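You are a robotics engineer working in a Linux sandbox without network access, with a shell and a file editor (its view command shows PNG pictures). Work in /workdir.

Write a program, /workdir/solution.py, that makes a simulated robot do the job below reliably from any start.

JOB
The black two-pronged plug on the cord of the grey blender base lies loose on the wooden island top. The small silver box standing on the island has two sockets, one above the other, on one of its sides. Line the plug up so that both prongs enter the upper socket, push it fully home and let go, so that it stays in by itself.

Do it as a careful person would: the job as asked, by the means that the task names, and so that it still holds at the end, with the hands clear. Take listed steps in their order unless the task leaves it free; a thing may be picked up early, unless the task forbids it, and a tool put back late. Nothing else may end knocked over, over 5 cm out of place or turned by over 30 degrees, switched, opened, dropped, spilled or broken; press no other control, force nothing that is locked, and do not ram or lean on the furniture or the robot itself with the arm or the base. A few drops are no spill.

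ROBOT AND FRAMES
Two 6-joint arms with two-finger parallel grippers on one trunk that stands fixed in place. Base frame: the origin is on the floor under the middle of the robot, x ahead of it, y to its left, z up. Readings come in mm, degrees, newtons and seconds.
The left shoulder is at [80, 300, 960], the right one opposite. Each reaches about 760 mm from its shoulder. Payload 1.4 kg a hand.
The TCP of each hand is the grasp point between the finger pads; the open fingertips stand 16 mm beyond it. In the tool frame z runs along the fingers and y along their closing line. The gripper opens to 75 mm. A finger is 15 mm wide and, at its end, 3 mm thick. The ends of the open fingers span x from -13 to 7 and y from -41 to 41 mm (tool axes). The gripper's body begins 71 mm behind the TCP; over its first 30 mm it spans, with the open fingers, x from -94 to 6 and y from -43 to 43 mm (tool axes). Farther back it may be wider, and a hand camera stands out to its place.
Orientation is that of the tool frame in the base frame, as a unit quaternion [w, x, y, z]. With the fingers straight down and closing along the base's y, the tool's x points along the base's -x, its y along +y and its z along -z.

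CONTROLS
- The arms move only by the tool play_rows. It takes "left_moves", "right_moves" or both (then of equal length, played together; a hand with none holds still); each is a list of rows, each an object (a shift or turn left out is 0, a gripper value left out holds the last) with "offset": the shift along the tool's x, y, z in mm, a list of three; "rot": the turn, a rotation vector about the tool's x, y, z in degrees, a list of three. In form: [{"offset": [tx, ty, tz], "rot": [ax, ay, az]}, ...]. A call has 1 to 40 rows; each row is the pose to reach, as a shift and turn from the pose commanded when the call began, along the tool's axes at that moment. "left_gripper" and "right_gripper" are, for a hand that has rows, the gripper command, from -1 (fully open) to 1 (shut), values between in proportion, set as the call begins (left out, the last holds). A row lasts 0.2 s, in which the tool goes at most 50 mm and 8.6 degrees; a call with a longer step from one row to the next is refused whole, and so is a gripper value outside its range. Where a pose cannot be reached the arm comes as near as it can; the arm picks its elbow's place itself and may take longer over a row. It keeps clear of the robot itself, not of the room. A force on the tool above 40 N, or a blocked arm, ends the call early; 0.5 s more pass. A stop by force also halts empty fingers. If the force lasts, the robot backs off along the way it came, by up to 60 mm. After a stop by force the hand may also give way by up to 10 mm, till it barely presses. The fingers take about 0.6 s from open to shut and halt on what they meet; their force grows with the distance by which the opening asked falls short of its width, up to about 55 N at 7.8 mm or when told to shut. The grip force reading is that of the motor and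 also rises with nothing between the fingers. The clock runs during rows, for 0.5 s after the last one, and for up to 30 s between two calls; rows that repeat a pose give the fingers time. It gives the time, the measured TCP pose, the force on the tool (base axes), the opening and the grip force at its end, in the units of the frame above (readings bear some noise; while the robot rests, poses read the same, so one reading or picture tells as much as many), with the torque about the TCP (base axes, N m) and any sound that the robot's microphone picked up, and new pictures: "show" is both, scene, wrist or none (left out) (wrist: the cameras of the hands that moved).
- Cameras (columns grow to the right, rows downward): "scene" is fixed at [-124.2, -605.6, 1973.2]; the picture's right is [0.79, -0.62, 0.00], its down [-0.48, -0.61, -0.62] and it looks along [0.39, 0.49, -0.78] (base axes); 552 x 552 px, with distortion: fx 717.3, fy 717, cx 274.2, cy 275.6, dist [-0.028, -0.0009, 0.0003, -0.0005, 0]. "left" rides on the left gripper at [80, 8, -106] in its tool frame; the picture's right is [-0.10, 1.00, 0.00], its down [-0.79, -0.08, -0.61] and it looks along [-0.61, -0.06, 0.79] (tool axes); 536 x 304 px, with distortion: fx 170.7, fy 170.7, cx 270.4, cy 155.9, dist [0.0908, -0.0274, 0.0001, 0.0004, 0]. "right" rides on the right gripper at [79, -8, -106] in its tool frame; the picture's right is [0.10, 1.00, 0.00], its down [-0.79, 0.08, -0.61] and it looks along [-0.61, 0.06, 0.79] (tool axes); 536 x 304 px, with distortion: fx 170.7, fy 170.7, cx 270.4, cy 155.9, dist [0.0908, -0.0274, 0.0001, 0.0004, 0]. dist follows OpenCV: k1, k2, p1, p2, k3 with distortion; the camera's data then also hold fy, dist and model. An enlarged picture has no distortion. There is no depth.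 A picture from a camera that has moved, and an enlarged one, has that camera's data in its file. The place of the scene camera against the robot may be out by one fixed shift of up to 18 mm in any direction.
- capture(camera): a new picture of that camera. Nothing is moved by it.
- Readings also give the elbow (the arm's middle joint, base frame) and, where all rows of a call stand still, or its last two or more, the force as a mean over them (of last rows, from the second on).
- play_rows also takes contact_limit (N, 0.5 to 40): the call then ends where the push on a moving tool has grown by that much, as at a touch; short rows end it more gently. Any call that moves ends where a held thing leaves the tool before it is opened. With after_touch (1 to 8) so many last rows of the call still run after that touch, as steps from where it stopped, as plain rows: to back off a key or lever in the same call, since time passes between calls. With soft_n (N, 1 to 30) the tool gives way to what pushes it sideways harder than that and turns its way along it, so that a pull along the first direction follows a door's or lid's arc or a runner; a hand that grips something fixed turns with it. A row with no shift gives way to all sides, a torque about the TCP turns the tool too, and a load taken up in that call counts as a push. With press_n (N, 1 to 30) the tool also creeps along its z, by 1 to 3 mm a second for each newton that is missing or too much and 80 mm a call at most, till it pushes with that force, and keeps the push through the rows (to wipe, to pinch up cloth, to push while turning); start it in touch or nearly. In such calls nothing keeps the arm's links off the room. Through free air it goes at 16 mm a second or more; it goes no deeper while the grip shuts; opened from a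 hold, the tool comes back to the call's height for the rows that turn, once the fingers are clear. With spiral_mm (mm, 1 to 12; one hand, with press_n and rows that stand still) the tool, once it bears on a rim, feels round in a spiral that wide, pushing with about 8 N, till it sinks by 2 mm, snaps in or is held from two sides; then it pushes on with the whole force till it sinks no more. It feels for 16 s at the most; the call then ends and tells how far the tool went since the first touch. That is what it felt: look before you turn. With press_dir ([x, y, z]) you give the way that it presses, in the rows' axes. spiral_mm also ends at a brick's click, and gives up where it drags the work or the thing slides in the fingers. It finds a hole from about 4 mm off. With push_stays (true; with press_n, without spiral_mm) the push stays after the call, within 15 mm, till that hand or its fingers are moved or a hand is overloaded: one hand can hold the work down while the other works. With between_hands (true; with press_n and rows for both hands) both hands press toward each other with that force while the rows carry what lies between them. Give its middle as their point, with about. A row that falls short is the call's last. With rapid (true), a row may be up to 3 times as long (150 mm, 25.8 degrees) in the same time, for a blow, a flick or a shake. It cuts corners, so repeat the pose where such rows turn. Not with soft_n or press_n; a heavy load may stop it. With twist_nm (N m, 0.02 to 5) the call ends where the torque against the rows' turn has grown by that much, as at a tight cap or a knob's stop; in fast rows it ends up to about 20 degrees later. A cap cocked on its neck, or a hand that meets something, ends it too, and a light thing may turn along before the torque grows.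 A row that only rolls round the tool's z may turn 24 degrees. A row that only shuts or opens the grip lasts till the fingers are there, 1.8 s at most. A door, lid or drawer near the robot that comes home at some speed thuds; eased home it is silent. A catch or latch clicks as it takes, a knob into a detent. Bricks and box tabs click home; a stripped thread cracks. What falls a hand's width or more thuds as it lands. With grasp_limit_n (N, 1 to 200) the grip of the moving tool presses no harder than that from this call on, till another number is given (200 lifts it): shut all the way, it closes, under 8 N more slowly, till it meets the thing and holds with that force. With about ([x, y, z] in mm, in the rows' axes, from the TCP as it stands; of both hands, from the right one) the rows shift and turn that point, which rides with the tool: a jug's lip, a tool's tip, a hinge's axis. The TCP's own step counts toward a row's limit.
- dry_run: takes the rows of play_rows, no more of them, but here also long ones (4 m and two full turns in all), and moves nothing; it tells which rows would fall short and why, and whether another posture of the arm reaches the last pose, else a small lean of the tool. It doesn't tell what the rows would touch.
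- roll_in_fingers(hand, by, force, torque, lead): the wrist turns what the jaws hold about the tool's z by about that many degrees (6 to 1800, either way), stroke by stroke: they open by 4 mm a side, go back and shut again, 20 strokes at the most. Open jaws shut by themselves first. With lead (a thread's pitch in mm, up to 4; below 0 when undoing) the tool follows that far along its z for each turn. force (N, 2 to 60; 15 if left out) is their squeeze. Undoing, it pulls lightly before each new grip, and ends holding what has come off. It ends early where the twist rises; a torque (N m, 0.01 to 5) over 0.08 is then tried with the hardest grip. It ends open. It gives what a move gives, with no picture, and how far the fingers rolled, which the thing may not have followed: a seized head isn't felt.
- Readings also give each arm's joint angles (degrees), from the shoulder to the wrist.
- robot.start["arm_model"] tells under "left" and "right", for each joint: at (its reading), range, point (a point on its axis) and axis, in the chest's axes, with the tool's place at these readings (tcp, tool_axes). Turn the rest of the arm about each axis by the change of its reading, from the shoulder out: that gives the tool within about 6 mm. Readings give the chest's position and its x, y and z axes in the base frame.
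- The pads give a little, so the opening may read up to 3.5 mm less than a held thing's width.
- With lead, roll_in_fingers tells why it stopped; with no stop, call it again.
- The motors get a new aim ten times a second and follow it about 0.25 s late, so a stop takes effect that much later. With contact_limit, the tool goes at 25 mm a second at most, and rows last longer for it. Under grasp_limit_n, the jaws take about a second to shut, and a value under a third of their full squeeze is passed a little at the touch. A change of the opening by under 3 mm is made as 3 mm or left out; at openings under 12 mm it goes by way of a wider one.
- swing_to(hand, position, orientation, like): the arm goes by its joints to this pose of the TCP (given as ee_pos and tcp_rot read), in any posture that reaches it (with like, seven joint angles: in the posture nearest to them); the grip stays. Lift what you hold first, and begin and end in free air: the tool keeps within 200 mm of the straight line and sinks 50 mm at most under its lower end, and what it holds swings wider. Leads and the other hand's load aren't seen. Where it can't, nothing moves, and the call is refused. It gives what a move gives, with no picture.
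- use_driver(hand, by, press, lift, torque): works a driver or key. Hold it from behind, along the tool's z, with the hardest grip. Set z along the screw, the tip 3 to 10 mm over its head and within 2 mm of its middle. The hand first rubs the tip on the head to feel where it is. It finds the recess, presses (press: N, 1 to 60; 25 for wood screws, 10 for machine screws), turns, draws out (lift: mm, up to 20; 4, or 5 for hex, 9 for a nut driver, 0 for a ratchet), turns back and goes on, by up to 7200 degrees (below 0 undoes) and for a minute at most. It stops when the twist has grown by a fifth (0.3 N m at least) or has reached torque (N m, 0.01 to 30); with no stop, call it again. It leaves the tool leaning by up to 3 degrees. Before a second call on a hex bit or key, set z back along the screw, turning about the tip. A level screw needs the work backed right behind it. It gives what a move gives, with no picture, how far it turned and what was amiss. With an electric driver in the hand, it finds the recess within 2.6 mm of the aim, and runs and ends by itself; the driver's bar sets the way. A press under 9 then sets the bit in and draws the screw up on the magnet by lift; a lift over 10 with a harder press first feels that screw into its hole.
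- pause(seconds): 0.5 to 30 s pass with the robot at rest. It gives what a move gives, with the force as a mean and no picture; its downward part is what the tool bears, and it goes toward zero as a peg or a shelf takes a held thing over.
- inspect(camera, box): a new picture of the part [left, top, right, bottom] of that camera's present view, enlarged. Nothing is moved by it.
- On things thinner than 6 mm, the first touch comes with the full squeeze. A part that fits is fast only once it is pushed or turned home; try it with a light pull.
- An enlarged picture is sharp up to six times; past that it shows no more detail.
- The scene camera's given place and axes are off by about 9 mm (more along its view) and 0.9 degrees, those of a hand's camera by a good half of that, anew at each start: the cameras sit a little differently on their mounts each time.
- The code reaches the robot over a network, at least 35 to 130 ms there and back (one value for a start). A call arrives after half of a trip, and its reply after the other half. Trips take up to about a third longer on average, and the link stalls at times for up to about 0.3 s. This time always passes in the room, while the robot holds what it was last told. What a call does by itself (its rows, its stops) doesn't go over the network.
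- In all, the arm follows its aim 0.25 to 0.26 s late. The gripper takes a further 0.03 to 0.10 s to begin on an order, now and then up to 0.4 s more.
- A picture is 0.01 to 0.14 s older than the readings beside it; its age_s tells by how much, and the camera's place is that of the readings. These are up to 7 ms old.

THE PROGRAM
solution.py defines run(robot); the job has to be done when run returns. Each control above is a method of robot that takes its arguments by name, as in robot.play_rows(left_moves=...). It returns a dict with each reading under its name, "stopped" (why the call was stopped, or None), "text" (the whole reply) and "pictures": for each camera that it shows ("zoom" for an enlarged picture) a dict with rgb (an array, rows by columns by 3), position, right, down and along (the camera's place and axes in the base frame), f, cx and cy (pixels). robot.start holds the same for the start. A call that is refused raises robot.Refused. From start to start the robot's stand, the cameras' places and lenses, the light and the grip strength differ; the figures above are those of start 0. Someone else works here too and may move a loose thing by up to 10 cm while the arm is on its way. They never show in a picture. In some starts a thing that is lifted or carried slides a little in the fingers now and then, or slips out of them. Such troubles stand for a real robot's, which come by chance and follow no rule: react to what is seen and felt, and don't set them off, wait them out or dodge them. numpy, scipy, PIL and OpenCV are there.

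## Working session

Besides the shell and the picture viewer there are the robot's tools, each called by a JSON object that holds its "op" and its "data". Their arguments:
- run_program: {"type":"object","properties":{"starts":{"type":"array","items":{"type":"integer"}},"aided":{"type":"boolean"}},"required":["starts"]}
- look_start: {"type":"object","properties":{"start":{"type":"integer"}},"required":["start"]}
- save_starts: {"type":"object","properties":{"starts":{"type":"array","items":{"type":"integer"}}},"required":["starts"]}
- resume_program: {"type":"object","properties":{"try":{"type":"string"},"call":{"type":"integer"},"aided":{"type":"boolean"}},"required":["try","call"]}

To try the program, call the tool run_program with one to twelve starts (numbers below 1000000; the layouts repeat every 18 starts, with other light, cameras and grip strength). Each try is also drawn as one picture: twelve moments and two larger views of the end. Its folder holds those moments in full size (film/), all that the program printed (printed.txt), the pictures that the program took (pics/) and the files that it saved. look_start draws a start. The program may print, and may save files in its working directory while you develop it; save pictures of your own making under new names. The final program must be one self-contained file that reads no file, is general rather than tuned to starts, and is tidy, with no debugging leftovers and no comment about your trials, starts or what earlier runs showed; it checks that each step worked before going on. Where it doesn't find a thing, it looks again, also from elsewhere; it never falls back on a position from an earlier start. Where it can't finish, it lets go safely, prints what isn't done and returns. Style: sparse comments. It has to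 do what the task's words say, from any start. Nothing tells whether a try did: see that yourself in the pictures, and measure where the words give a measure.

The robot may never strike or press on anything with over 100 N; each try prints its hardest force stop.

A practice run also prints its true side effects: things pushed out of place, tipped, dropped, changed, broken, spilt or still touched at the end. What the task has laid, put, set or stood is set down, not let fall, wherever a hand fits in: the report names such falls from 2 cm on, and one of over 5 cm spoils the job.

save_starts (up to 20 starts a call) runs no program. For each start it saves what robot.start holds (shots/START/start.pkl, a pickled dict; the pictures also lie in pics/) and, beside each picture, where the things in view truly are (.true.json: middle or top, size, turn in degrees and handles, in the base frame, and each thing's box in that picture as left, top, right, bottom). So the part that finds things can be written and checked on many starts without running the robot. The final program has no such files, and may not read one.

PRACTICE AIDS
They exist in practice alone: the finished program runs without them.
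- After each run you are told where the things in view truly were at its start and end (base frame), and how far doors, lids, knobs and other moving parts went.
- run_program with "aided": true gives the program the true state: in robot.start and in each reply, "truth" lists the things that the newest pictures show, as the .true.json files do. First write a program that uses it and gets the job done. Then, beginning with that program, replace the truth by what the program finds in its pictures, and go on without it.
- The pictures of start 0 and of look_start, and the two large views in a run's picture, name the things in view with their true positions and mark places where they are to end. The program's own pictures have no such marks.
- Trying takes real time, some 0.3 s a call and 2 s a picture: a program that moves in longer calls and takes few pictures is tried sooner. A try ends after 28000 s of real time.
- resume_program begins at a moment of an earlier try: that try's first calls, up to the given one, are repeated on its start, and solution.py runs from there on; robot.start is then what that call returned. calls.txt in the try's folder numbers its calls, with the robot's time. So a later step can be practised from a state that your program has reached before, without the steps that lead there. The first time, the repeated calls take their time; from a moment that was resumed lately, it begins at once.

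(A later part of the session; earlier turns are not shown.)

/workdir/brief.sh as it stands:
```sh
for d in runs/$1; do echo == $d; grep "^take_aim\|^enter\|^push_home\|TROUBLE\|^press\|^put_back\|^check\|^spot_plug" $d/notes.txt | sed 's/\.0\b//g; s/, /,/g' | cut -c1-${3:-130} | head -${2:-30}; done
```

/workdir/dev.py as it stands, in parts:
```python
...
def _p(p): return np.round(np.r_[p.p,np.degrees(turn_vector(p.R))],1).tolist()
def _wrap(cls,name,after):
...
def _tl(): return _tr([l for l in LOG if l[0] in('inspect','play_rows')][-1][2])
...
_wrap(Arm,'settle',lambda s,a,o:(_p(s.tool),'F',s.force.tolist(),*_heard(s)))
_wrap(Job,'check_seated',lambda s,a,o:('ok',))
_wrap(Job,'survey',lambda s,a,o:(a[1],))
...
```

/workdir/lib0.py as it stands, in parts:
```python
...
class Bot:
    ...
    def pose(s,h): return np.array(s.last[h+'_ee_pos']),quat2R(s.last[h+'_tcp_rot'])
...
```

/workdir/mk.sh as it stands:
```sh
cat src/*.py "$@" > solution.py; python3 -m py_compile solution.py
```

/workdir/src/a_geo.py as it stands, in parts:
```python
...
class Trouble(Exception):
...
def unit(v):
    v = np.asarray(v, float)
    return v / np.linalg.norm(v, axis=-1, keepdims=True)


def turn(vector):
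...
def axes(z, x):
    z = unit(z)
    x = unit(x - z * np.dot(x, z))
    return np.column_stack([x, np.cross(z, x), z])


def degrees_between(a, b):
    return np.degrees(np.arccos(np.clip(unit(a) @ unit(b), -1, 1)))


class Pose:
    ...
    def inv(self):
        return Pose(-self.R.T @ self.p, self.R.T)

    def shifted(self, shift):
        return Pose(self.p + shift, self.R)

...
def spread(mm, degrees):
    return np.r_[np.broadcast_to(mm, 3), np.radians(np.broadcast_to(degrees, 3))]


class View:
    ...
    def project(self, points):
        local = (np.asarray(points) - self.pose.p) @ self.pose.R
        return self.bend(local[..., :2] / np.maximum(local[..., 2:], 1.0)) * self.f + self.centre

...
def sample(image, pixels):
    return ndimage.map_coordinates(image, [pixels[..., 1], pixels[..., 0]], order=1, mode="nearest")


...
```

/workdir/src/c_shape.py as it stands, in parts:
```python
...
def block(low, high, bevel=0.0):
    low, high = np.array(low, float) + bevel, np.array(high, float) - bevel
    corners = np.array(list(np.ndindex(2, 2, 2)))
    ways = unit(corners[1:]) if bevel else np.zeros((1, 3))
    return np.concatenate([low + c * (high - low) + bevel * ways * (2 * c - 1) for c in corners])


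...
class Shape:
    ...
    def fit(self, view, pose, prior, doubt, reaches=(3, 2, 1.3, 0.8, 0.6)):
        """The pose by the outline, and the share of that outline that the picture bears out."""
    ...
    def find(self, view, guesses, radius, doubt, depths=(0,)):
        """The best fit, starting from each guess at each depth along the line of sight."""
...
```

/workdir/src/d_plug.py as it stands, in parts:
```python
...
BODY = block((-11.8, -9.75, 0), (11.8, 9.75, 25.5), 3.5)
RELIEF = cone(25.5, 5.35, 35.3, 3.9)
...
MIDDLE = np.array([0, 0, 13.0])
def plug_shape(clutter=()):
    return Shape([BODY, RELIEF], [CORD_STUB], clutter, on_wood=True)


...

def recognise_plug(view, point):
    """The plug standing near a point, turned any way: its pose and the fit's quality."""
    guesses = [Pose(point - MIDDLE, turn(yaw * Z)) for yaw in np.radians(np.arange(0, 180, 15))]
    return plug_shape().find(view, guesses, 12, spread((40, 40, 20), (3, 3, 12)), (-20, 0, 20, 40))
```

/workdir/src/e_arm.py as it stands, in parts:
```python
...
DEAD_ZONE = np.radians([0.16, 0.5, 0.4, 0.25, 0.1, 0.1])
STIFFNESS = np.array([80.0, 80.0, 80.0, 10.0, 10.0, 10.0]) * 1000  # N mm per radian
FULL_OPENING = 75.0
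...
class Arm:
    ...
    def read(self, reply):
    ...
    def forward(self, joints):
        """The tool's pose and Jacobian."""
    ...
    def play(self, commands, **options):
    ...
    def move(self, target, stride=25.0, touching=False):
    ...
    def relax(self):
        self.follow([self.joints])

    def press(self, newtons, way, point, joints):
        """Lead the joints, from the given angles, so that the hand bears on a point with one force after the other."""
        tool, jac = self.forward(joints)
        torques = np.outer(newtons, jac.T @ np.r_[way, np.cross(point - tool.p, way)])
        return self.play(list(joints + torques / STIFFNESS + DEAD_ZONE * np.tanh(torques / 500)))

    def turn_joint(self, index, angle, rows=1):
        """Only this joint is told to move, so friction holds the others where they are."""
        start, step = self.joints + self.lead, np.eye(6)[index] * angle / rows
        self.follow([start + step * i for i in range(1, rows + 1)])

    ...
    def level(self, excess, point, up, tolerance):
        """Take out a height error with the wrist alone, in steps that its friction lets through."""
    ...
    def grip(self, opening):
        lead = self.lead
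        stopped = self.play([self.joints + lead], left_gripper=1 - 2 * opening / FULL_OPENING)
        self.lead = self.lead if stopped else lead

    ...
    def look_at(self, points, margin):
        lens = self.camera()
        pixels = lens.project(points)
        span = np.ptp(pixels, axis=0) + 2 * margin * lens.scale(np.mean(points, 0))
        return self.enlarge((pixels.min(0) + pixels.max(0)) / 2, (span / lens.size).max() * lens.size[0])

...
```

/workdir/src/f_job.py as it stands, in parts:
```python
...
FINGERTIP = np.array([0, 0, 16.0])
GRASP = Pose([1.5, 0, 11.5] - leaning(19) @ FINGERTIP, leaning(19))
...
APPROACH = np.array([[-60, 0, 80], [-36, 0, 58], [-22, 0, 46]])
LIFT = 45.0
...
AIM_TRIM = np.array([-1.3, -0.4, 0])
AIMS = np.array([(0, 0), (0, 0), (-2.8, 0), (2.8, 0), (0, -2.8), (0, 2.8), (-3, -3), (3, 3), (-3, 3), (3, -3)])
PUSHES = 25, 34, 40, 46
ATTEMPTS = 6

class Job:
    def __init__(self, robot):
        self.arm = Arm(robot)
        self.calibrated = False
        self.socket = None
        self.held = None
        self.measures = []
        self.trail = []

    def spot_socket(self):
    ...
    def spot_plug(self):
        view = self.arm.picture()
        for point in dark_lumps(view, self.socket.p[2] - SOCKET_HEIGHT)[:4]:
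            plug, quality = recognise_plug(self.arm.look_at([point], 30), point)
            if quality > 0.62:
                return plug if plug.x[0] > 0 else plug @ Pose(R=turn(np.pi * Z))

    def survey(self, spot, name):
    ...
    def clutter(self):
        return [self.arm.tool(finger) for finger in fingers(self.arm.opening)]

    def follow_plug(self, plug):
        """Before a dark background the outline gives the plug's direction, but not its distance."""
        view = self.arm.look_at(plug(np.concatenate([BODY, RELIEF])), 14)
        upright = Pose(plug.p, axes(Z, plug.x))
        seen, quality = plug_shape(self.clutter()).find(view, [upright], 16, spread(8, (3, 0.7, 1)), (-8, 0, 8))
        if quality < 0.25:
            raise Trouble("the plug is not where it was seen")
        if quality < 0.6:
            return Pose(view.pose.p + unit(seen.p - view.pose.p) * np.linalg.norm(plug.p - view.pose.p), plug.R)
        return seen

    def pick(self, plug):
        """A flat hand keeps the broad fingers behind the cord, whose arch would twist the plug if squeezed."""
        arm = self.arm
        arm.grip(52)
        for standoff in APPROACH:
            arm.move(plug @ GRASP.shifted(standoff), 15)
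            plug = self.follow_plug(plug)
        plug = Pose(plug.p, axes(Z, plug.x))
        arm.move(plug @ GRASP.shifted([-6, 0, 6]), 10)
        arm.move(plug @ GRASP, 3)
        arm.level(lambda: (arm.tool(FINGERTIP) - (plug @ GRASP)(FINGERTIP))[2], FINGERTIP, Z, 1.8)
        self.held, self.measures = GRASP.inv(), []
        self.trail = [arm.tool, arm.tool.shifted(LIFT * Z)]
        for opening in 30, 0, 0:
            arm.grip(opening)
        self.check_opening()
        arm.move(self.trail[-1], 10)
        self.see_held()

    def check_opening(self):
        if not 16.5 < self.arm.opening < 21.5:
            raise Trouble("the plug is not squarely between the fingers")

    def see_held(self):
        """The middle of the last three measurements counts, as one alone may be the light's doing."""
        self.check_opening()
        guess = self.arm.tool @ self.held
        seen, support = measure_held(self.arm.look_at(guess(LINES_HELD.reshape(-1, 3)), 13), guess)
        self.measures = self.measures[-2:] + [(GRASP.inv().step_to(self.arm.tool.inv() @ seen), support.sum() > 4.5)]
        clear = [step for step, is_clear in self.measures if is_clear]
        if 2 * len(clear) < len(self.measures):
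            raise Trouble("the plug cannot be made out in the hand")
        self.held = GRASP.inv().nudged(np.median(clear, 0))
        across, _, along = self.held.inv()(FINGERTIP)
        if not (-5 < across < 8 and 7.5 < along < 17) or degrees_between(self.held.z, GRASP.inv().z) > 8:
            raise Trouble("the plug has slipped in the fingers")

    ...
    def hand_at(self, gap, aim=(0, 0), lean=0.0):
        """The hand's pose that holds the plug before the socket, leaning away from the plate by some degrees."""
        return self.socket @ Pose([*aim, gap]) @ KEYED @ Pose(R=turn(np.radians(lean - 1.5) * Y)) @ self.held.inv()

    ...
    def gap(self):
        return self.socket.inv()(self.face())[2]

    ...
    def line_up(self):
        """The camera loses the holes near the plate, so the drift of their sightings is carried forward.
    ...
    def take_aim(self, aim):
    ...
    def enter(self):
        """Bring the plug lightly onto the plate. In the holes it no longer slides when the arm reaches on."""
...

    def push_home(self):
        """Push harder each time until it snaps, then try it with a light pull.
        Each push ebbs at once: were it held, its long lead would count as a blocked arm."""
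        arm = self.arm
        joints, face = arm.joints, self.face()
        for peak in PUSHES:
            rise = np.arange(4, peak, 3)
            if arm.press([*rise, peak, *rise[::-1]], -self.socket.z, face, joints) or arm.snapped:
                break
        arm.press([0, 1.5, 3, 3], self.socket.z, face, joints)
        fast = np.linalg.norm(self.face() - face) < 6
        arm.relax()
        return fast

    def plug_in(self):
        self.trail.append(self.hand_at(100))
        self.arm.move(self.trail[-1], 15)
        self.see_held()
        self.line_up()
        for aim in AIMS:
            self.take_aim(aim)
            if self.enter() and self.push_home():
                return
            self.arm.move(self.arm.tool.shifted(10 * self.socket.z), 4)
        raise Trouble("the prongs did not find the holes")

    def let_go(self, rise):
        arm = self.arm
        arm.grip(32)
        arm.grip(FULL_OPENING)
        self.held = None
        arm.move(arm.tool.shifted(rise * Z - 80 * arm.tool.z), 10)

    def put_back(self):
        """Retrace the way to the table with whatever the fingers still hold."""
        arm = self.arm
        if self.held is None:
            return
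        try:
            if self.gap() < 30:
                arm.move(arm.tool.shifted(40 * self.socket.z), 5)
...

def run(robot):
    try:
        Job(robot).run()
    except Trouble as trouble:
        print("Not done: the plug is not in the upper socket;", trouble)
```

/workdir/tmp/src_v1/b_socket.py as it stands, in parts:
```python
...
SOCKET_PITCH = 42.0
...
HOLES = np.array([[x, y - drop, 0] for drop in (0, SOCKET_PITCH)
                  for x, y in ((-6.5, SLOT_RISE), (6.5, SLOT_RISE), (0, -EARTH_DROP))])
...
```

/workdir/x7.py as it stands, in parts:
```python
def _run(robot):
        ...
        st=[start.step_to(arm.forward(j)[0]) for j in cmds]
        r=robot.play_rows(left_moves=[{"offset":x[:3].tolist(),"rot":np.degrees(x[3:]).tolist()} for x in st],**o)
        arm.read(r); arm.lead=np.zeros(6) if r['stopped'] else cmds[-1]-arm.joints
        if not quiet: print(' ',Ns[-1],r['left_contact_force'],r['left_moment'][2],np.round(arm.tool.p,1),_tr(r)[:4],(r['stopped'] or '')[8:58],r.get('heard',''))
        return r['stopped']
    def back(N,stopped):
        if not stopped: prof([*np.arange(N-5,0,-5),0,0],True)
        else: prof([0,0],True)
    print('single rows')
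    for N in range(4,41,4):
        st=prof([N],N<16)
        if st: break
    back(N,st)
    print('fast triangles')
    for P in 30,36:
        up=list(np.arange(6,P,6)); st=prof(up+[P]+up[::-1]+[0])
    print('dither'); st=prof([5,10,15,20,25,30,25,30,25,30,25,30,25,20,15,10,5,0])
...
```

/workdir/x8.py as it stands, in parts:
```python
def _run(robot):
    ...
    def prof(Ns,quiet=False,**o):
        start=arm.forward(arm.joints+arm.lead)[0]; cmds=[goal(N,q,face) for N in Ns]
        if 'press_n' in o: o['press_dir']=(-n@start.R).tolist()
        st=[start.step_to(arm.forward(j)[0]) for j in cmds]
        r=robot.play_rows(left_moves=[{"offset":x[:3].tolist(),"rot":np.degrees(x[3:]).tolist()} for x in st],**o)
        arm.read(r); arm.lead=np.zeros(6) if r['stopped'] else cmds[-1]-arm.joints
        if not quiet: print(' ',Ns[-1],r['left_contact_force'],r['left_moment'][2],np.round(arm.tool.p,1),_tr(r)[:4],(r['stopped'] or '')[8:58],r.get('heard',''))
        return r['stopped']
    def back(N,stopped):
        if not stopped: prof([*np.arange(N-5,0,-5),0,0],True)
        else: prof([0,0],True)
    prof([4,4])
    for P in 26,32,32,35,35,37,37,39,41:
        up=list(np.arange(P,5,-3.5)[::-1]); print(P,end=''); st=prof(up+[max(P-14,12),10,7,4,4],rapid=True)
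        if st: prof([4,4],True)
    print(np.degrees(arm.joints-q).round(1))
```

{"op": "resume_program", "data": {"try": "024_start1", "call": 85, "aided": true}}

```text
start 1: the program ran to its end; ended at 100 s after 9 calls; force stops 0; side effects: blender plug is still touched; blender cord is still touched; picture: runs/032_start1/film.png
truly, at the start (base frame, mm): blender plug middle [600.0, 100.0, 918.0], turned -179.0 degrees; island outlet upper socket middle [590.0, -76.0, 998.0], turned -180.0 degrees; wind-up timer middle [629.0, 372.0, 942.0], turned 20.0 degrees; timer dial middle [639.0, 345.0, 944.0], turned to 0.0 degrees (shut 0.0, open 300.0); thing middle [590.0, -130.0, 965.0], turned -180.0 degrees; blender cord middle [657.0, 57.0, 949.0]; blender middle [780.0, 150.0, 975.0], turned -180.0 degrees; blender drive middle [780.0, 150.0, 1046.0], turned to -0.0 degrees (shut 0.0, open 180.0)
truly, at the end (base frame, mm): blender plug middle [590.0, -55.0, 989.0], turned 180.0 degrees; island outlet upper socket middle [590.0, -76.0, 998.0], turned -180.0 degrees; thing middle [590.0, -130.0, 965.0], turned -180.0 degrees; blender cord middle [667.0, 12.0, 972.0]; kitchen scale middle [820.0, -50.0, 909.0], turned 0.0 degrees; blender middle [780.0, 150.0, 975.0], turned 180.0 degrees; blender drive middle [780.0, 150.0, 1046.0], turned to 0.0 degrees (shut 0.0, open 180.0); kitchen scale tare button middle [875.0, -136.0, 919.0], slid to -0.0 (shut 0.0, open 2.0); timer dial middle [639.0, 345.0, 944.0], turned to 0.0 degrees (shut 0.0, open 300.0); steel mixing bowl middle [1000.0, -100.0, 938.0], turned 180.0 degrees; wind-up timer middle [629.0, 372.0, 942.0], turned 20.0 degrees
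truly, parts that move: timer dial turns from 0 (shut) to 300 (open) degrees: 0 at the start, 0 to 0 on the way, 0 at the end; blender drive turns from 0 (shut) to 180 (open) degrees: -0 at the start, -0 to -0 on the way, 0 at the end; kitchen scale tare button slides from 0 (shut) to 2 (open) mm: -0 at the start, -0 to -0 on the way, -0 at the end
creep + turn
  12 [1.8, 9.3, -0.5] 0.44 [582.5 -62.8 983.6] [590.0, -55.0, 989.0, 180.0]  
  19 12 dir [-0.71 -0.7   0.06] [9.3, 11.1, -1.3] 0.06 [581.  -64.1 984.3] [590.0, -55.0, 989.0, 180.0]   []
  25 18 dir [-0.78 -0.63  0.06] [0.6, 1.6, -0.4] 0.07 [585.1 -59.3 981.8] [590.0, -55.0, 989.0, -180.0] in row 8 (left hand): the arm was blocked; the com  []
swing 92.9 [-2.1, 1.7, -0.2] [0.03, 0.0, -0.1] [586.3 -57.6 981.7] [-2.5  0.1  0.1 -0.2 -9.6 -0.2] [590.0, -55.0, 989.0, -180.0, 90]  []
creep + turn
  12 [3.6, 12.0, 0.6] -0.62 [582.4 -63.4 983.2] [590.0, -55.0, 989.0, -180.0]  
  19 10 dir [-0.71 -0.7   0.06] [-2.3, 14.0, 1.0] 0.37 [582.1 -63.9 983.5] [590.0, -55.0, 989.0, 180.0]   []
  25 16 dir [-0.78 -0.63  0.06] [-1.4, 2.7, 0.4] 0.08 [585.4 -59.2 982. ] [590.0, -55.0, 989.0, 180.0] in row 8 (left hand): the arm was blocked; the com  []
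swing 99.9 [0.2, 0.9, 0.3] [0.08, 0.1, 0.05] [586.2 -57.6 981.6] [ -3.1   0.2  -0.1  -0.4 -12.    0. ] [590.0, -55.0, 989.0, 180.0, 90]  []
```

```bash
cd /workdir && python3 - <<'EOF'
s=open('x7.py').read()
i=s.index("    print('single rows')")
s=s[:i]+'''    prof([4,4])
    for P in 26,32,32,35,35,37,37,39,41:
        up=list(np.arange(P,5,-3.5)[::-1]); print(P,end=''); st=prof(up+[max(P-14,12),10,7,4,4],rapid=True)
        if st: prof([4,4],True)
    print(np.degrees(arm.joints-q).round(1))
'''
open('x8.py','w').write(s)
EOF
sh mk.sh dev.py x8.py
```

```text
(no output)
```

{"op": "resume_program", "data": {"try": "024_start1", "call": 85, "aided": true}}

```text
start 1: the program ran to its end; ended at 117 s after 19 calls; force stops 0; side effects: blender plug is still touched; picture: runs/033_start1/film.png
truly, at the start (base frame, mm): blender plug middle [600.0, 100.0, 918.0], turned -179.0 degrees; island outlet upper socket middle [590.0, -76.0, 998.0], turned -180.0 degrees; wind-up timer middle [629.0, 372.0, 942.0], turned 20.0 degrees; timer dial middle [639.0, 345.0, 944.0], turned to 0.0 degrees (shut 0.0, open 300.0); thing middle [590.0, -130.0, 965.0], turned -180.0 degrees; blender cord middle [657.0, 57.0, 949.0]; blender middle [780.0, 150.0, 975.0], turned -180.0 degrees; blender drive middle [780.0, 150.0, 1046.0], turned to -0.0 degrees (shut 0.0, open 180.0)
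truly, at the end (base frame, mm): blender plug middle [583.0, -55.0, 967.0], turned -180.0 degrees; island outlet upper socket middle [590.0, -76.0, 998.0], turned -180.0 degrees; thing middle [590.0, -130.0, 965.0], turned -180.0 degrees; blender cord middle [662.0, 12.0, 961.0]; kitchen scale middle [820.0, -50.0, 909.0], turned 0.0 degrees; blender middle [780.0, 150.0, 975.0], turned 180.0 degrees; blender drive middle [780.0, 150.0, 1046.0], turned to 0.0 degrees (shut 0.0, open 180.0); kitchen scale tare button middle [875.0, -136.0, 919.0], slid to -0.0 (shut 0.0, open 2.0); timer dial middle [639.0, 345.0, 944.0], turned to 0.0 degrees (shut 0.0, open 300.0); wind-up timer middle [629.0, 372.0, 942.0], turned 20.0 degrees; steel mixing bowl middle [1000.0, -100.0, 938.0], turned 180.0 degrees
truly, parts that move: timer dial turns from 0 (shut) to 300 (open) degrees: 0 at the start, 0 to 0 on the way, 0 at the end; blender drive turns from 0 (shut) to 180 (open) degrees: -0 at the start, -0 to -0 on the way, 0 at the end; kitchen scale tare button slides from 0 (shut) to 2 (open) mm: -0 at the start, -0 to -0 on the way, -0 at the end
  4 [0.2, 2.5, -0.5] 0.41 [584.8 -59.8 982.5] [590.0, -55.0, 989.0, 180.0]  
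26  4 [1.9, 1.4, 0.0] 0.58 [584.8 -59.8 982.4] [590.0, -55.0, 989.0, 180.0]  
32  4 [3.4, -1.9, -1.4] 0.59 [584.9 -59.1 982. ] [590.0, -55.0, 989.0, 180.0] in row 10 (left hand): the arm was blocked; the co 
32  4 [3.4, 1.0, 0.2] 0.14 [584.8 -59.7 982.1] [590.0, -55.0, 989.0, 180.0] in row 10 (left hand): the arm was blocked; the co 
35  4 [-5.4, 3.5, 0.4] 0.02 [583.1 -52.3 972.6] [588.0, -47.0, 979.0, -176.0] in row 10 (left hand): the arm was blocked; the co pop
35  4 [-2.4, 4.7, -1.9] 0.18 [577.  -59.4 964.2] [582.0, -54.0, 970.0, -177.0] in row 9 (left hand): the arm was blocked; the com 
37  4 [-3.2, 3.3, 0.8] -0.07 [576.7 -56.8 958.1] [582.0, -52.0, 964.0, -176.0] in row 10 (left hand): the arm was blocked; the co 
37  4 [-2.3, 3.2, 1.8] -0.04 [578.2 -56.8 958.1] [584.0, -52.0, 964.0, -177.0] in row 10 (left hand): the arm was blocked; the co 
39  4 [-2.0, 2.5, 0.2] -0.06 [576.1 -56.7 953.7] [582.0, -51.0, 959.0, -177.0] in row 9 (left hand): the arm was blocked; the com 
41  4 [-3.3, 3.9, 0.3] -0.06 [577.  -56.9 956.8] [583.0, -52.0, 963.0, -177.0] in row 10 (left hand): the arm was blocked; the co 
[-0.5 -0.1  1.9  1.8 -4.6  0.4]
```

```bash
cd /workdir && python3 - <<'EOF'
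def sub(path,a,b):
    s=open(path).read(); assert s.count(a)==1,(path,a,s.count(a)); open(path,'w').write(s.replace(a,b))
def between(path,a,b,new):
    s=open(path).read(); i=s.index(a); j=s.index(b,i) if b else len(s); open(path,'w').write(s[:i]+new+s[j:])
A='src/e_arm.py'; J='src/f_job.py'; P='src/d_plug.py'
between(A,'    def press(','    def turn_joint','''    def press(self, newtons, way, point, joints, **options):
        """Lead the joints, from the given angles, so that the hand bears on a point with one force after the other."""
        tool, jac = self.forward(joints)
        torques = np.outer(newtons, jac.T @ np.r_[way, np.cross(point - tool.p, way)])
        return self.play(list(joints + torques / STIFFNESS + DEAD_ZONE * np.tanh(torques / 500)), **options)

    def shove(self, way, point, joints):
        """Press up to the robot's own force limit, then drop whatever push is left."""
        self.press([4, 8, 12, 16, 20, 20, 20, 20], way, point, joints, press_n=28, press_dir=(way @ self.tool.R).tolist())
        self.read(self.robot.swing_to(hand="left", position=self.reply["left_ee_pos"],
                                      orientation=self.reply["left_tcp_rot"], like=self.reply["left_joint angles"]))
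        self.lead = np.zeros(6)

''')
between(P,'def recognise_plug',None,'''def recognise_plug(view, point):
    """The plug near a point, turned any way, standing or else leaning: its pose, or None."""
    leans = [np.radians(lean) * turn(way * np.pi / 3 * Z) @ X for lean in (22, 50) for way in range(6)]
    for tilts, yaws, doubt, enough in (([0 * X], 12, (3, 3, 12), 0.7), (leans, 4, 15, 0.62)):
        turns = [turn(tilt) @ turn(yaw * np.pi / yaws * Z) for tilt in tilts for yaw in range(yaws)]
        guesses = [Pose(point - R @ MIDDLE, R) for R in turns]
        plug, quality = plug_shape().find(view, guesses, 12, spread((40, 40, 20), doubt), (-20, 0, 20, 40))
        if quality > enough and abs(plug(MIDDLE)[2] - point[2]) < 45:
            return plug if plug.x[0] > 0 else plug @ Pose(R=turn(np.pi * Z))


def stood_up(plug, heading=None):
    """The pose that the plug would have standing upright where it is."""
    return Pose(plug(MIDDLE) - MIDDLE, axes(Z, plug.x if heading is None else heading))


def leans(plug):
    return degrees_between(plug.z, Z) > 12


''')
sub(P,'    leans = [np.radians','    tipped = [np.radians'); sub(P,'(leans, 4, 15, 0.62)','(tipped, 4, 15, 0.62)')
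sub(J,'''            plug, quality = recognise_plug(self.arm.look_at([point], 30), point)
            if quality > 0.62:
                return plug if plug.x[0] > 0 else plug @ Pose(R=turn(np.pi * Z))
''','''            plug = recognise_plug(self.arm.look_at([point], 30), point)
            if plug:
                return plug
''')
between(J,'    def follow_plug','    def check_opening','''    def follow_plug(self, plug):
        """Before a dark background the outline gives the plug's direction, but not its distance."""
        guess = plug if leans(plug) else stood_up(plug)
        fits = []
        for reach in 15, 40:
            view = self.arm.look_at(plug(np.concatenate([BODY, RELIEF])), reach)
            doubt = spread(reach / 2, 8 if leans(plug) else (3, 0.7, 1))
            fits.append(plug_shape(self.clutter()).find(view, [guess], reach, doubt, (-reach / 2, 0, reach / 2)))
            if fits[-1][1] > 0.6:
                return fits[-1][0]
        seen, quality = max(fits, key=lambda fit: fit[1])
        if quality < 0.25:
            raise Trouble("the plug is not where it was seen")
        return Pose(view.pose.p + unit(seen.p - view.pose.p) * np.linalg.norm(plug.p - view.pose.p), plug.R)

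    def heading(self, plug):
        """The way to come at the plug: along its width, as far as the box leaves the hand room for that."""
        out = unit(self.socket.z * [1, 1, 0])
        along = np.cross(out, Z) * np.sign(out[1])
        room = (plug.p - self.socket.p) @ out
        angle = np.clip(np.arctan2(plug.x @ out, plug.x @ along), -0.6, np.clip((room - 58) / 65, -0.3, 0.7))
        return np.cos(angle) * along + np.sin(angle) * out

    def pick(self, plug):
        """A flat hand keeps the broad fingers behind the cord, whose arch would twist the plug if squeezed."""
        arm = self.arm
        heading = self.heading(plug)
        awkward = leans(plug) or degrees_between(heading, stood_up(plug).x) > 6
        arm.grip(60 if awkward else 52)
        for standoff in APPROACH:
            arm.move(stood_up(plug, heading) @ GRASP.shifted(standoff), 15)
            plug = self.follow_plug(plug)
            heading = heading if awkward else plug.x
        grasp = stood_up(plug, heading) @ GRASP.shifted([5 * awkward, 0, 0])
        arm.move(grasp.shifted(6 * (Z - heading)), 10)
        arm.move(grasp, 3)
        arm.level(lambda: (arm.tool(FINGERTIP) - grasp(FINGERTIP))[2], FINGERTIP, Z, 1.8)
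        self.held, self.measures, self.taken = GRASP.inv(), [], arm.tool
        for opening in 30, 0, 0:
            arm.grip(opening)
        if arm.opening < 3:
            raise Trouble("the fingers missed the plug")
        arm.move(self.taken.shifted(LIFT * Z), 10)
        if awkward:
            raise Trouble("the plug lay awkwardly and is stood up first")
        self.see_held()

''')
between(J,'    def check_opening','    def see_held','')
sub(J,'''        self.check_opening()
        guess = self.arm.tool @ self.held''','''        if not 16.5 < self.arm.opening < 21.5:
            raise Trouble("the plug is not squarely between the fingers")
        guess = self.arm.tool @ self.held''')
sub(J,'        self.trail = []\n','        self.taken = None\n')
sub(J,'PUSHES = 25, 34, 40, 46','PUSHES = 25, 29, 35')
sub(J,'AIMS = np.array([(0, 0), (0, 0), (-2.8, 0), (2.8, 0), (0, -2.8), (0, 2.8), (-3, -3), (3, 3), (-3, 3), (3, -3)])','AIMS = np.array([(0, 0), (2.8, 0), (-2.8, 0), (0, 0), (0, -2.8), (0, 2.8), (3, 3), (-3, -3), (3, -3), (-3, 3)])')
sub(J,'ATTEMPTS = 6','ROOM = 170.0\nATTEMPTS = 8')
between(J,'    def push_home','def run(robot)','''    def push_home(self):
        """Push harder each time until it snaps, then try it with a light pull.
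        Each push ebbs at once: were it held, its long lead would count as a blocked arm."""
        arm = self.arm
        joints, face, way = arm.joints, self.face(), -self.socket.z
        for peak in PUSHES:
            rise = np.arange(4, peak - 1, 4)
            stopped = arm.press([*rise, peak, *rise[::-1]], way, face, joints)
            if stopped or arm.snapped:
                break
        if not arm.snapped and self.refusals > 1:
            arm.shove(way, face, arm.joints)
        arm.press([0, 1.5, 3, 3], -way, face, joints)
        fast = np.linalg.norm(self.face() - face) < 6
        arm.relax()
        self.refusals += not fast
        return fast

    def plug_in(self):
        self.arm.move(self.hand_at(100), 15)
        self.see_held()
        self.line_up()
        for aim in AIMS:
            for _ in range(3):
                self.take_aim(aim)
                entered = self.enter()
                if entered and self.push_home():
                    return
                self.arm.move(self.arm.tool.shifted(10 * self.socket.z), 4)
                if not entered:
                    break
        raise Trouble("the prongs did not go home in the holes")

    def let_go(self, rise):
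        arm = self.arm
        arm.grip(32)
        arm.grip(FULL_OPENING)
        self.held = None
        retreats = [arm.tool.shifted(rise * Z - back * arm.tool.z) for back in (80, 65, 50, 35)]
        arm.move(next(filter(arm.plan, retreats), retreats[-1]), 10)

    def put_back(self):
        """Stand whatever the fingers still hold on the table, square to the robot's reach and well before the box."""
        arm = self.arm
        if self.held is None:
            return
        out = unit(self.socket.z * [1, 1, 0])
        plug = self.taken @ GRASP.inv()
        place = plug.p + out * max(0, ROOM - (plug.p - self.socket.p) @ out)
        hand = Pose(place, axes(Z, np.cross(out, Z) * np.sign(out[1]))) @ GRASP
        try:
            if self.gap() < 60 and abs(arm.tool.y[2]) > 0.7:
                arm.move(arm.tool.shifted((90 - self.gap()) * out), 8)
            if arm.opening > 3:
                arm.move(hand.shifted(LIFT * Z), 12)
                arm.move(hand.shifted((-10 if arm.opening > 16.5 else 10) * Z), 5, touching=True)
                arm.relax()
        finally:
            self.let_go(40)

    def is_seated(self, socket, lookout):
        """From where the bare socket was first seen, its white face must now be covered by the black plug."""
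        self.arm.move(lookout)
        view = self.arm.look_at(socket(HOLES), 25)
        upper, lower = (np.median(sample(view.grey, view.project(socket(block((-4, y - 4, 6), (4, y + 4, 12))))))
                        for y in (0, -SOCKET_PITCH))
        return upper < 0.6 * lower

    def run(self):
        self.arm.move(self.arm.tool.shifted(90 * Z))
        socket, lookout = self.survey(self.spot_socket, "socket")
        for _ in range(ATTEMPTS):
            self.socket = socket
            try:
                self.pick(self.survey(self.spot_plug, "plug")[0])
                self.plug_in()
            except Trouble as trouble:
                print("Starting over:", trouble)
                self.put_back()
            else:
                self.let_go(0)
            if self.is_seated(socket, lookout):
                return
        raise Trouble("no attempt held")


''')
sub(J,'        self.taken = None\n','        self.taken = None\n        self.refusals = 0\n')
sub('dev.py',"_wrap(Job,'check_seated',lambda s,a,o:('ok',))","_wrap(Job,'is_seated',lambda s,a,o:(o,))\n_wrap(Arm,'shove',lambda s,a,o:(_p(s.tool)[:3],'F',s.force.tolist(),_tl()))")
EOF
sed -i 's/\^check/^is_seated\\|^shove/' brief.sh
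cat > x9.py <<'EOF'

# experiment: let the plug go at the k-th look, then leave the recovery to the program
_see=Job.see_held; _count=[0]
def _see2(self):
    _count[0]+=1
    if _count[0]==_K[0]:
        self.arm.grip(_K[1]); self.arm.grip(_K[1]); self.arm.grip(0); self.arm.grip(0); print('dropped at',_K,'opening',self.arm.opening,_tl())
    return _see(self)
Job.see_held=_see2
_run0=_run
def _run(robot):
    import os
    s=int(os.getcwd().split('start')[-1]); global _K
    _K=[(2,60),(5,26),(9,60),(9,26),(7,60),(1,60)][s%6]
    _run0(robot)
EOF
sh mk.sh dev.py x9.py
```

```text
(no output)
```

{"op": "run_program", "data": {"starts": [12,13,14,9,10,11], "aided": true}}

```text
start 12: the program ran to its end; ended at 183 s after 144 calls; force stops 0; side effects: none; picture: runs/034_start12/film.png
truly, at the start (base frame, mm): blender plug middle [500.0, 100.0, 918.0], turned -179.0 degrees; island outlet upper socket middle [490.0, -76.0, 998.0], turned -180.0 degrees; wind-up timer middle [529.0, 372.0, 942.0], turned 20.0 degrees; timer dial middle [539.0, 345.0, 944.0], turned to 0.0 degrees (shut 0.0, open 300.0); thing middle [490.0, -130.0, 965.0], turned -180.0 degrees; blender cord middle [557.0, 57.0, 949.0]; blender middle [680.0, 150.0, 975.0], turned -180.0 degrees; blender drive middle [680.0, 150.0, 1046.0], turned to -0.0 degrees (shut 0.0, open 180.0); boiled potato middle [748.0, 334.0, 926.0]; mashing bowl middle [750.0, 330.0, 936.0], turned 180.0 degrees
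truly, at the end (base frame, mm): blender plug middle [490.0, -55.0, 989.0], turned 180.0 degrees; island outlet upper socket middle [490.0, -76.0, 998.0], turned -180.0 degrees; timer dial middle [539.0, 345.0, 944.0], turned to 0.0 degrees (shut 0.0, open 300.0); wind-up timer middle [529.0, 372.0, 942.0], turned 20.0 degrees; blender cord middle [566.0, 15.0, 972.0]; thing middle [490.0, -130.0, 965.0], turned -180.0 degrees; blender drive middle [680.0, 150.0, 1046.0], turned to -0.0 degrees (shut 0.0, open 180.0); blender speed dial middle [680.0, 243.0, 985.0], turned to 0.0 degrees (shut 0.0, open 120.0); blender middle [680.0, 150.0, 975.0], turned -180.0 degrees; mashing bowl middle [750.0, 330.0, 936.0], turned 180.0 degrees; boiled potato middle [748.0, 334.0, 926.0]; kitchen scale middle [720.0, -50.0, 909.0], turned 0.0 degrees
truly, parts that move: timer dial turns from 0 (shut) to 300 (open) degrees: 0 at the start, 0 to 0 on the way, 0 at the end; blender drive turns from 0 (shut) to 180 (open) degrees: -0 at the start, -0 to -0 on the way, -0 at the end; blender speed dial turns from 0 (shut) to 120 (open) degrees: 0 at the start, 0 to 0 on the way, 0 at the end; kitchen scale tare button slides from 0 (shut) to 2 (open) mm: -0 at the start, -0 to -0 on the way, -0 at the end
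dropped at (2, 60) opening 0.0 [513.0, 46.0, 925.0, 165.0, 14]
Starting over: the plug is not squarely between the fingers
Starting over: the plug is not squarely between the fingers

start 13: the program ran to its end; ended at 136 s after 118 calls; force stops 0; side effects: none; picture: runs/034_start13/film.png
truly, at the start (base frame, mm): blender plug middle [600.0, 100.0, 918.0], turned -179.0 degrees; island outlet upper socket middle [590.0, -76.0, 998.0], turned -180.0 degrees; wind-up timer middle [629.0, 372.0, 942.0], turned 20.0 degrees; timer dial middle [639.0, 345.0, 944.0], turned to 0.0 degrees (shut 0.0, open 300.0); thing middle [590.0, -130.0, 965.0], turned -180.0 degrees; blender cord middle [657.0, 57.0, 949.0]; blender speed dial middle [780.0, 243.0, 985.0], turned to 0.0 degrees (shut 0.0, open 120.0); blender middle [780.0, 150.0, 975.0], turned -180.0 degrees; blender drive middle [780.0, 150.0, 1046.0], turned to -0.0 degrees (shut 0.0, open 180.0)
truly, at the end (base frame, mm): blender plug middle [590.0, -55.0, 989.0], turned 180.0 degrees; island outlet upper socket middle [590.0, -76.0, 998.0], turned -180.0 degrees; thing middle [590.0, -130.0, 965.0], turned -180.0 degrees; blender cord middle [666.0, 12.0, 972.0]; blender drive middle [780.0, 150.0, 1046.0], turned to -0.0 degrees (shut 0.0, open 180.0); blender middle [780.0, 150.0, 975.0], turned -180.0 degrees; timer dial middle [639.0, 345.0, 944.0], turned to 0.0 degrees (shut 0.0, open 300.0); wind-up timer middle [629.0, 372.0, 942.0], turned 20.0 degrees; blender speed dial middle [780.0, 243.0, 985.0], turned to 0.0 degrees (shut 0.0, open 120.0); kitchen scale middle [820.0, -50.0, 909.0], turned 0.0 degrees
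truly, parts that move: timer dial turns from 0 (shut) to 300 (open) degrees: 0 at the start, 0 to 0 on the way, 0 at the end; blender speed dial turns from 0 (shut) to 120 (open) degrees: 0 at the start, 0 to 0 on the way, 0 at the end; blender drive turns from 0 (shut) to 180 (open) degrees: -0 at the start, -0 to -0 on the way, -0 at the end; kitchen scale tare button slides from 0 (shut) to 2 (open) mm: -0 at the start, -0 to -0 on the way, -0 at the end
dropped at (5, 26) opening 19.4 [602.0, -4.0, 984.0, 170.0, 90]
Starting over: the plug has slipped in the fingers

start 14: the program ran to its end; ended at 366 s after 277 calls; force stops 0; side effects: none; picture: runs/034_start14/film.png
truly, at the start (base frame, mm): blender plug middle [550.0, 100.0, 918.0], turned -179.0 degrees; island outlet upper socket middle [540.0, -76.0, 998.0], turned -180.0 degrees; wind-up timer middle [579.0, 372.0, 942.0], turned 20.0 degrees; timer dial middle [589.0, 345.0, 944.0], turned to 0.0 degrees (shut 0.0, open 300.0); thing middle [540.0, -130.0, 965.0], turned -180.0 degrees; blender cord middle [607.0, 57.0, 949.0]; blender middle [730.0, 150.0, 975.0], turned -180.0 degrees; blender drive middle [730.0, 150.0, 1046.0], turned to -0.0 degrees (shut 0.0, open 180.0); mashing bowl middle [800.0, 330.0, 936.0], turned 180.0 degrees
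truly, at the end (base frame, mm): blender plug middle [556.0, 87.0, 915.0], turned 128.0 degrees; island outlet upper socket middle [540.0, -76.0, 998.0], turned -180.0 degrees; thing middle [540.0, -130.0, 965.0], turned -180.0 degrees; timer dial middle [589.0, 345.0, 944.0], turned to 0.0 degrees (shut 0.0, open 300.0); wind-up timer middle [579.0, 372.0, 942.0], turned 20.0 degrees; blender cord middle [625.0, 74.0, 938.0]; blender drive middle [730.0, 150.0, 1046.0], turned to -0.0 degrees (shut 0.0, open 180.0); blender speed dial middle [730.0, 243.0, 985.0], turned to 0.0 degrees (shut 0.0, open 120.0); blender middle [730.0, 150.0, 975.0], turned -180.0 degrees; kitchen scale middle [770.0, -50.0, 909.0], turned 0.0 degrees
truly, parts that move: timer dial turns from 0 (shut) to 300 (open) degrees: 0 at the start, 0 to 0 on the way, 0 at the end; blender drive turns from 0 (shut) to 180 (open) degrees: -0 at the start, -0 to -0 on the way, -0 at the end; blender speed dial turns from 0 (shut) to 120 (open) degrees: 0 at the start, 0 to 0 on the way, 0 at the end; kitchen scale tare button slides from 0 (shut) to 2 (open) mm: -0 at the start, -0 to -0 on the way, -0 at the end; lid drawer slides from 0 (shut) to 330 (open) mm: 0 at the start, 0 to 0 on the way, 0 at the end
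dropped at (9, 60) opening 0.0 [555.0, -29.0, 920.0, -136.0, 10]
Starting over: the plug is not squarely between the fingers
Starting over: the fingers missed the plug
Starting over: the plug lay awkwardly and is stood up first
Starting over: the plug lay awkwardly and is stood up first
Starting over: the plug lay awkwardly and is stood up first
Starting over: the plug lay awkwardly and is stood up first
Starting over: the plug lay awkwardly and is stood up first
Starting over: the plug lay awkwardly and is stood up first
Not done: the plug is not in the upper socket; no attempt held

start 9: the program ran to its end; ended at 151 s after 146 calls; force stops 7, the hardest at 47 N; side effects: none; picture: runs/034_start9/film.png
truly, at the start (base frame, mm): blender plug middle [500.0, 100.0, 918.0], turned -179.0 degrees; island outlet upper socket middle [490.0, -76.0, 998.0], turned -180.0 degrees; wind-up timer middle [529.0, 372.0, 942.0], turned 20.0 degrees; timer dial middle [539.0, 345.0, 944.0], turned to 0.0 degrees (shut 0.0, open 300.0); thing middle [490.0, -130.0, 965.0], turned -180.0 degrees; blender cord middle [557.0, 57.0, 949.0]; blender speed dial middle [680.0, 243.0, 985.0], turned to 0.0 degrees (shut 0.0, open 120.0); blender middle [680.0, 150.0, 975.0], turned -180.0 degrees; blender drive middle [680.0, 150.0, 1046.0], turned to -0.0 degrees (shut 0.0, open 180.0); boiled potato middle [748.0, 334.0, 926.0]; mashing bowl middle [750.0, 330.0, 936.0], turned 180.0 degrees
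truly, at the end (base frame, mm): blender plug middle [510.0, -48.0, 920.0], turned -124.0 degrees; island outlet upper socket middle [490.0, -76.0, 998.0], turned -180.0 degrees; timer dial middle [539.0, 345.0, 944.0], turned to 0.0 degrees (shut 0.0, open 300.0); wind-up timer middle [529.0, 372.0, 942.0], turned 20.0 degrees; thing middle [490.0, -130.0, 965.0], turned -180.0 degrees; blender drive middle [680.0, 150.0, 1046.0], turned to -0.0 degrees (shut 0.0, open 180.0); blender cord middle [577.0, -17.0, 951.0]; blender speed dial middle [680.0, 243.0, 985.0], turned to 0.0 degrees (shut 0.0, open 120.0); blender middle [680.0, 150.0, 975.0], turned -180.0 degrees; mashing bowl middle [750.0, 330.0, 936.0], turned 180.0 degrees; boiled potato middle [748.0, 334.0, 926.0]; kitchen scale middle [720.0, -50.0, 909.0], turned 0.0 degrees
truly, parts that move: timer dial turns from 0 (shut) to 300 (open) degrees: 0 at the start, 0 to 0 on the way, 0 at the end; blender speed dial turns from 0 (shut) to 120 (open) degrees: 0 at the start, 0 to 0 on the way, 0 at the end; blender drive turns from 0 (shut) to 180 (open) degrees: -0 at the start, -0 to -0 on the way, -0 at the end; kitchen scale tare button slides from 0 (shut) to 2 (open) mm: -0 at the start, -0 to -0 on the way, -0 at the end
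dropped at (9, 26) opening 0.0 [510.0, -48.0, 920.0, -124.0, 14]
Starting over: the plug is not squarely between the fingers
Starting over: a move was stopped (stopped in row 5 (left hand): the force on the tool passed its limit at 47 N (the readings are from after the stop); the commanded pose is now the measured one)
Starting over: a move was stopped (stopped in row 4 (left hand): the force on the tool passed its limit at 41 N (the readings are from after the stop); the commanded pose is now the measured one)
Starting over: a move was stopped (stopped in row 4 (left hand): the force on the tool passed its limit at 42 N (the readings are from after the stop); the commanded pose is now the measured one)
Starting over: a move was stopped (stopped in row 5 (left hand): the force on the tool passed its limit at 45 N (the readings are from after the stop); the commanded pose is now the measured one)
Starting over: a move was stopped (stopped in row 5 (left hand): the force on the tool passed its limit at 44 N (the readings are from after the stop); the commanded pose is now the measured one)
Starting over: a move was stopped (stopped in row 5 (left hand): the force on the tool passed its limit at 43 N (the readings are from after the stop); the commanded pose is now the measured one)
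Starting over: a move was stopped (stopped in row 5 (left hand): the force on the tool passed its limit at 42 N (the readings are from after the stop); the commanded pose is now the measured one)
Not done: the plug is not in the upper socket; no attempt held

start 10: the program ran to its end; ended at 211 s after 173 calls; force stops 0; side effects: none; picture: runs/034_start10/film.png
truly, at the start (base frame, mm): blender plug middle [600.0, 100.0, 918.0], turned -179.0 degrees; island outlet upper socket middle [590.0, -76.0, 998.0], turned -180.0 degrees; wind-up timer middle [629.0, 372.0, 942.0], turned 20.0 degrees; timer dial middle [639.0, 345.0, 944.0], turned to 0.0 degrees (shut 0.0, open 300.0); thing middle [590.0, -130.0, 965.0], turned -180.0 degrees; blender cord middle [657.0, 57.0, 949.0]; blender speed dial middle [780.0, 243.0, 985.0], turned to 0.0 degrees (shut 0.0, open 120.0); blender middle [780.0, 150.0, 975.0], turned -180.0 degrees; blender drive middle [780.0, 150.0, 1046.0], turned to -0.0 degrees (shut 0.0, open 180.0)
truly, at the end (base frame, mm): blender plug middle [588.0, 108.0, 911.0], turned 119.0 degrees; island outlet upper socket middle [590.0, -76.0, 998.0], turned -180.0 degrees; thing middle [590.0, -130.0, 965.0], turned -180.0 degrees; timer dial middle [639.0, 345.0, 944.0], turned to 0.0 degrees (shut 0.0, open 300.0); blender cord middle [670.0, 88.0, 921.0]; wind-up timer middle [629.0, 372.0, 942.0], turned 20.0 degrees; blender drive middle [780.0, 150.0, 1046.0], turned to 0.0 degrees (shut 0.0, open 180.0); blender middle [780.0, 150.0, 975.0], turned 180.0 degrees; blender speed dial middle [780.0, 243.0, 985.0], turned to 0.0 degrees (shut 0.0, open 120.0)
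truly, parts that move: timer dial turns from 0 (shut) to 300 (open) degrees: 0 at the start, 0 to 0 on the way, 0 at the end; blender speed dial turns from 0 (shut) to 120 (open) degrees: 0 at the start, 0 to 0 on the way, 0 at the end; blender drive turns from 0 (shut) to 180 (open) degrees: -0 at the start, -0 to -0 on the way, 0 at the end; kitchen scale tare button slides from 0 (shut) to 2 (open) mm: -0 at the start, -0 to -0 on the way, -0 at the end
dropped at (7, 60) opening 0.0 [601.0, -22.0, 921.0, -147.0, 16]
Starting over: the plug is not squarely between the fingers
Starting over: the fingers missed the plug
Starting over: the plug lay awkwardly and is stood up first
Starting over: the arm cannot reach there
Starting over: the plug lay awkwardly and is stood up first
Starting over: the arm cannot reach there
Starting over: the arm cannot reach there
Starting over: the arm cannot reach there
Not done: the plug is not in the upper socket; no attempt held

start 11: the program ran to its end; ended at 101 s after 91 calls; force stops 0; side effects: none; picture: runs/034_start11/film.png
truly, at the start (base frame, mm): blender plug middle [550.0, 100.0, 918.0], turned -179.0 degrees; island outlet upper socket middle [540.0, -76.0, 998.0], turned -180.0 degrees; wind-up timer middle [579.0, 372.0, 942.0], turned 20.0 degrees; timer dial middle [589.0, 345.0, 944.0], turned to 0.0 degrees (shut 0.0, open 300.0); thing middle [540.0, -130.0, 965.0], turned -180.0 degrees; blender cord middle [607.0, 57.0, 949.0]; blender speed dial middle [730.0, 243.0, 985.0], turned to 0.0 degrees (shut 0.0, open 120.0); blender middle [730.0, 150.0, 975.0], turned -180.0 degrees; lid drawer middle [765.0, 239.0, 759.0], slid to 0.0 (shut 0.0, open 330.0); blender drive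 middle [730.0, 150.0, 1046.0], turned to -0.0 degrees (shut 0.0, open 180.0); boiled potato middle [798.0, 334.0, 926.0]; mashing bowl middle [800.0, 330.0, 936.0], turned 180.0 degrees
truly, at the end (base frame, mm): blender plug middle [540.0, -55.0, 989.0], turned 180.0 degrees; island outlet upper socket middle [540.0, -76.0, 998.0], turned -180.0 degrees; thing middle [540.0, -130.0, 965.0], turned -180.0 degrees; timer dial middle [589.0, 345.0, 944.0], turned to 0.0 degrees (shut 0.0, open 300.0); wind-up timer middle [579.0, 372.0, 942.0], turned 20.0 degrees; blender cord middle [616.0, 15.0, 972.0]; blender drive middle [730.0, 150.0, 1046.0], turned to -0.0 degrees (shut 0.0, open 180.0); blender speed dial middle [730.0, 243.0, 985.0], turned to 0.0 degrees (shut 0.0, open 120.0); blender middle [730.0, 150.0, 975.0], turned -180.0 degrees
truly, parts that move: timer dial turns from 0 (shut) to 300 (open) degrees: 0 at the start, 0 to 0 on the way, 0 at the end; blender speed dial turns from 0 (shut) to 120 (open) degrees: 0 at the start, 0 to 0 on the way, 0 at the end; lid drawer slides from 0 (shut) to 330 (open) mm: 0 at the start, 0 to 0 on the way, 0 at the end; blender drive turns from 0 (shut) to 180 (open) degrees: -0 at the start, -0 to -0 on the way, -0 at the end; kitchen scale tare button slides from 0 (shut) to 2 (open) mm: -0 at the start, -0 to -0 on the way, -0 at the end
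dropped at (1, 60) opening 4.6 [548.0, 100.0, 922.0, -177.0, 10]
Starting over: the plug is not squarely between the fingers
```

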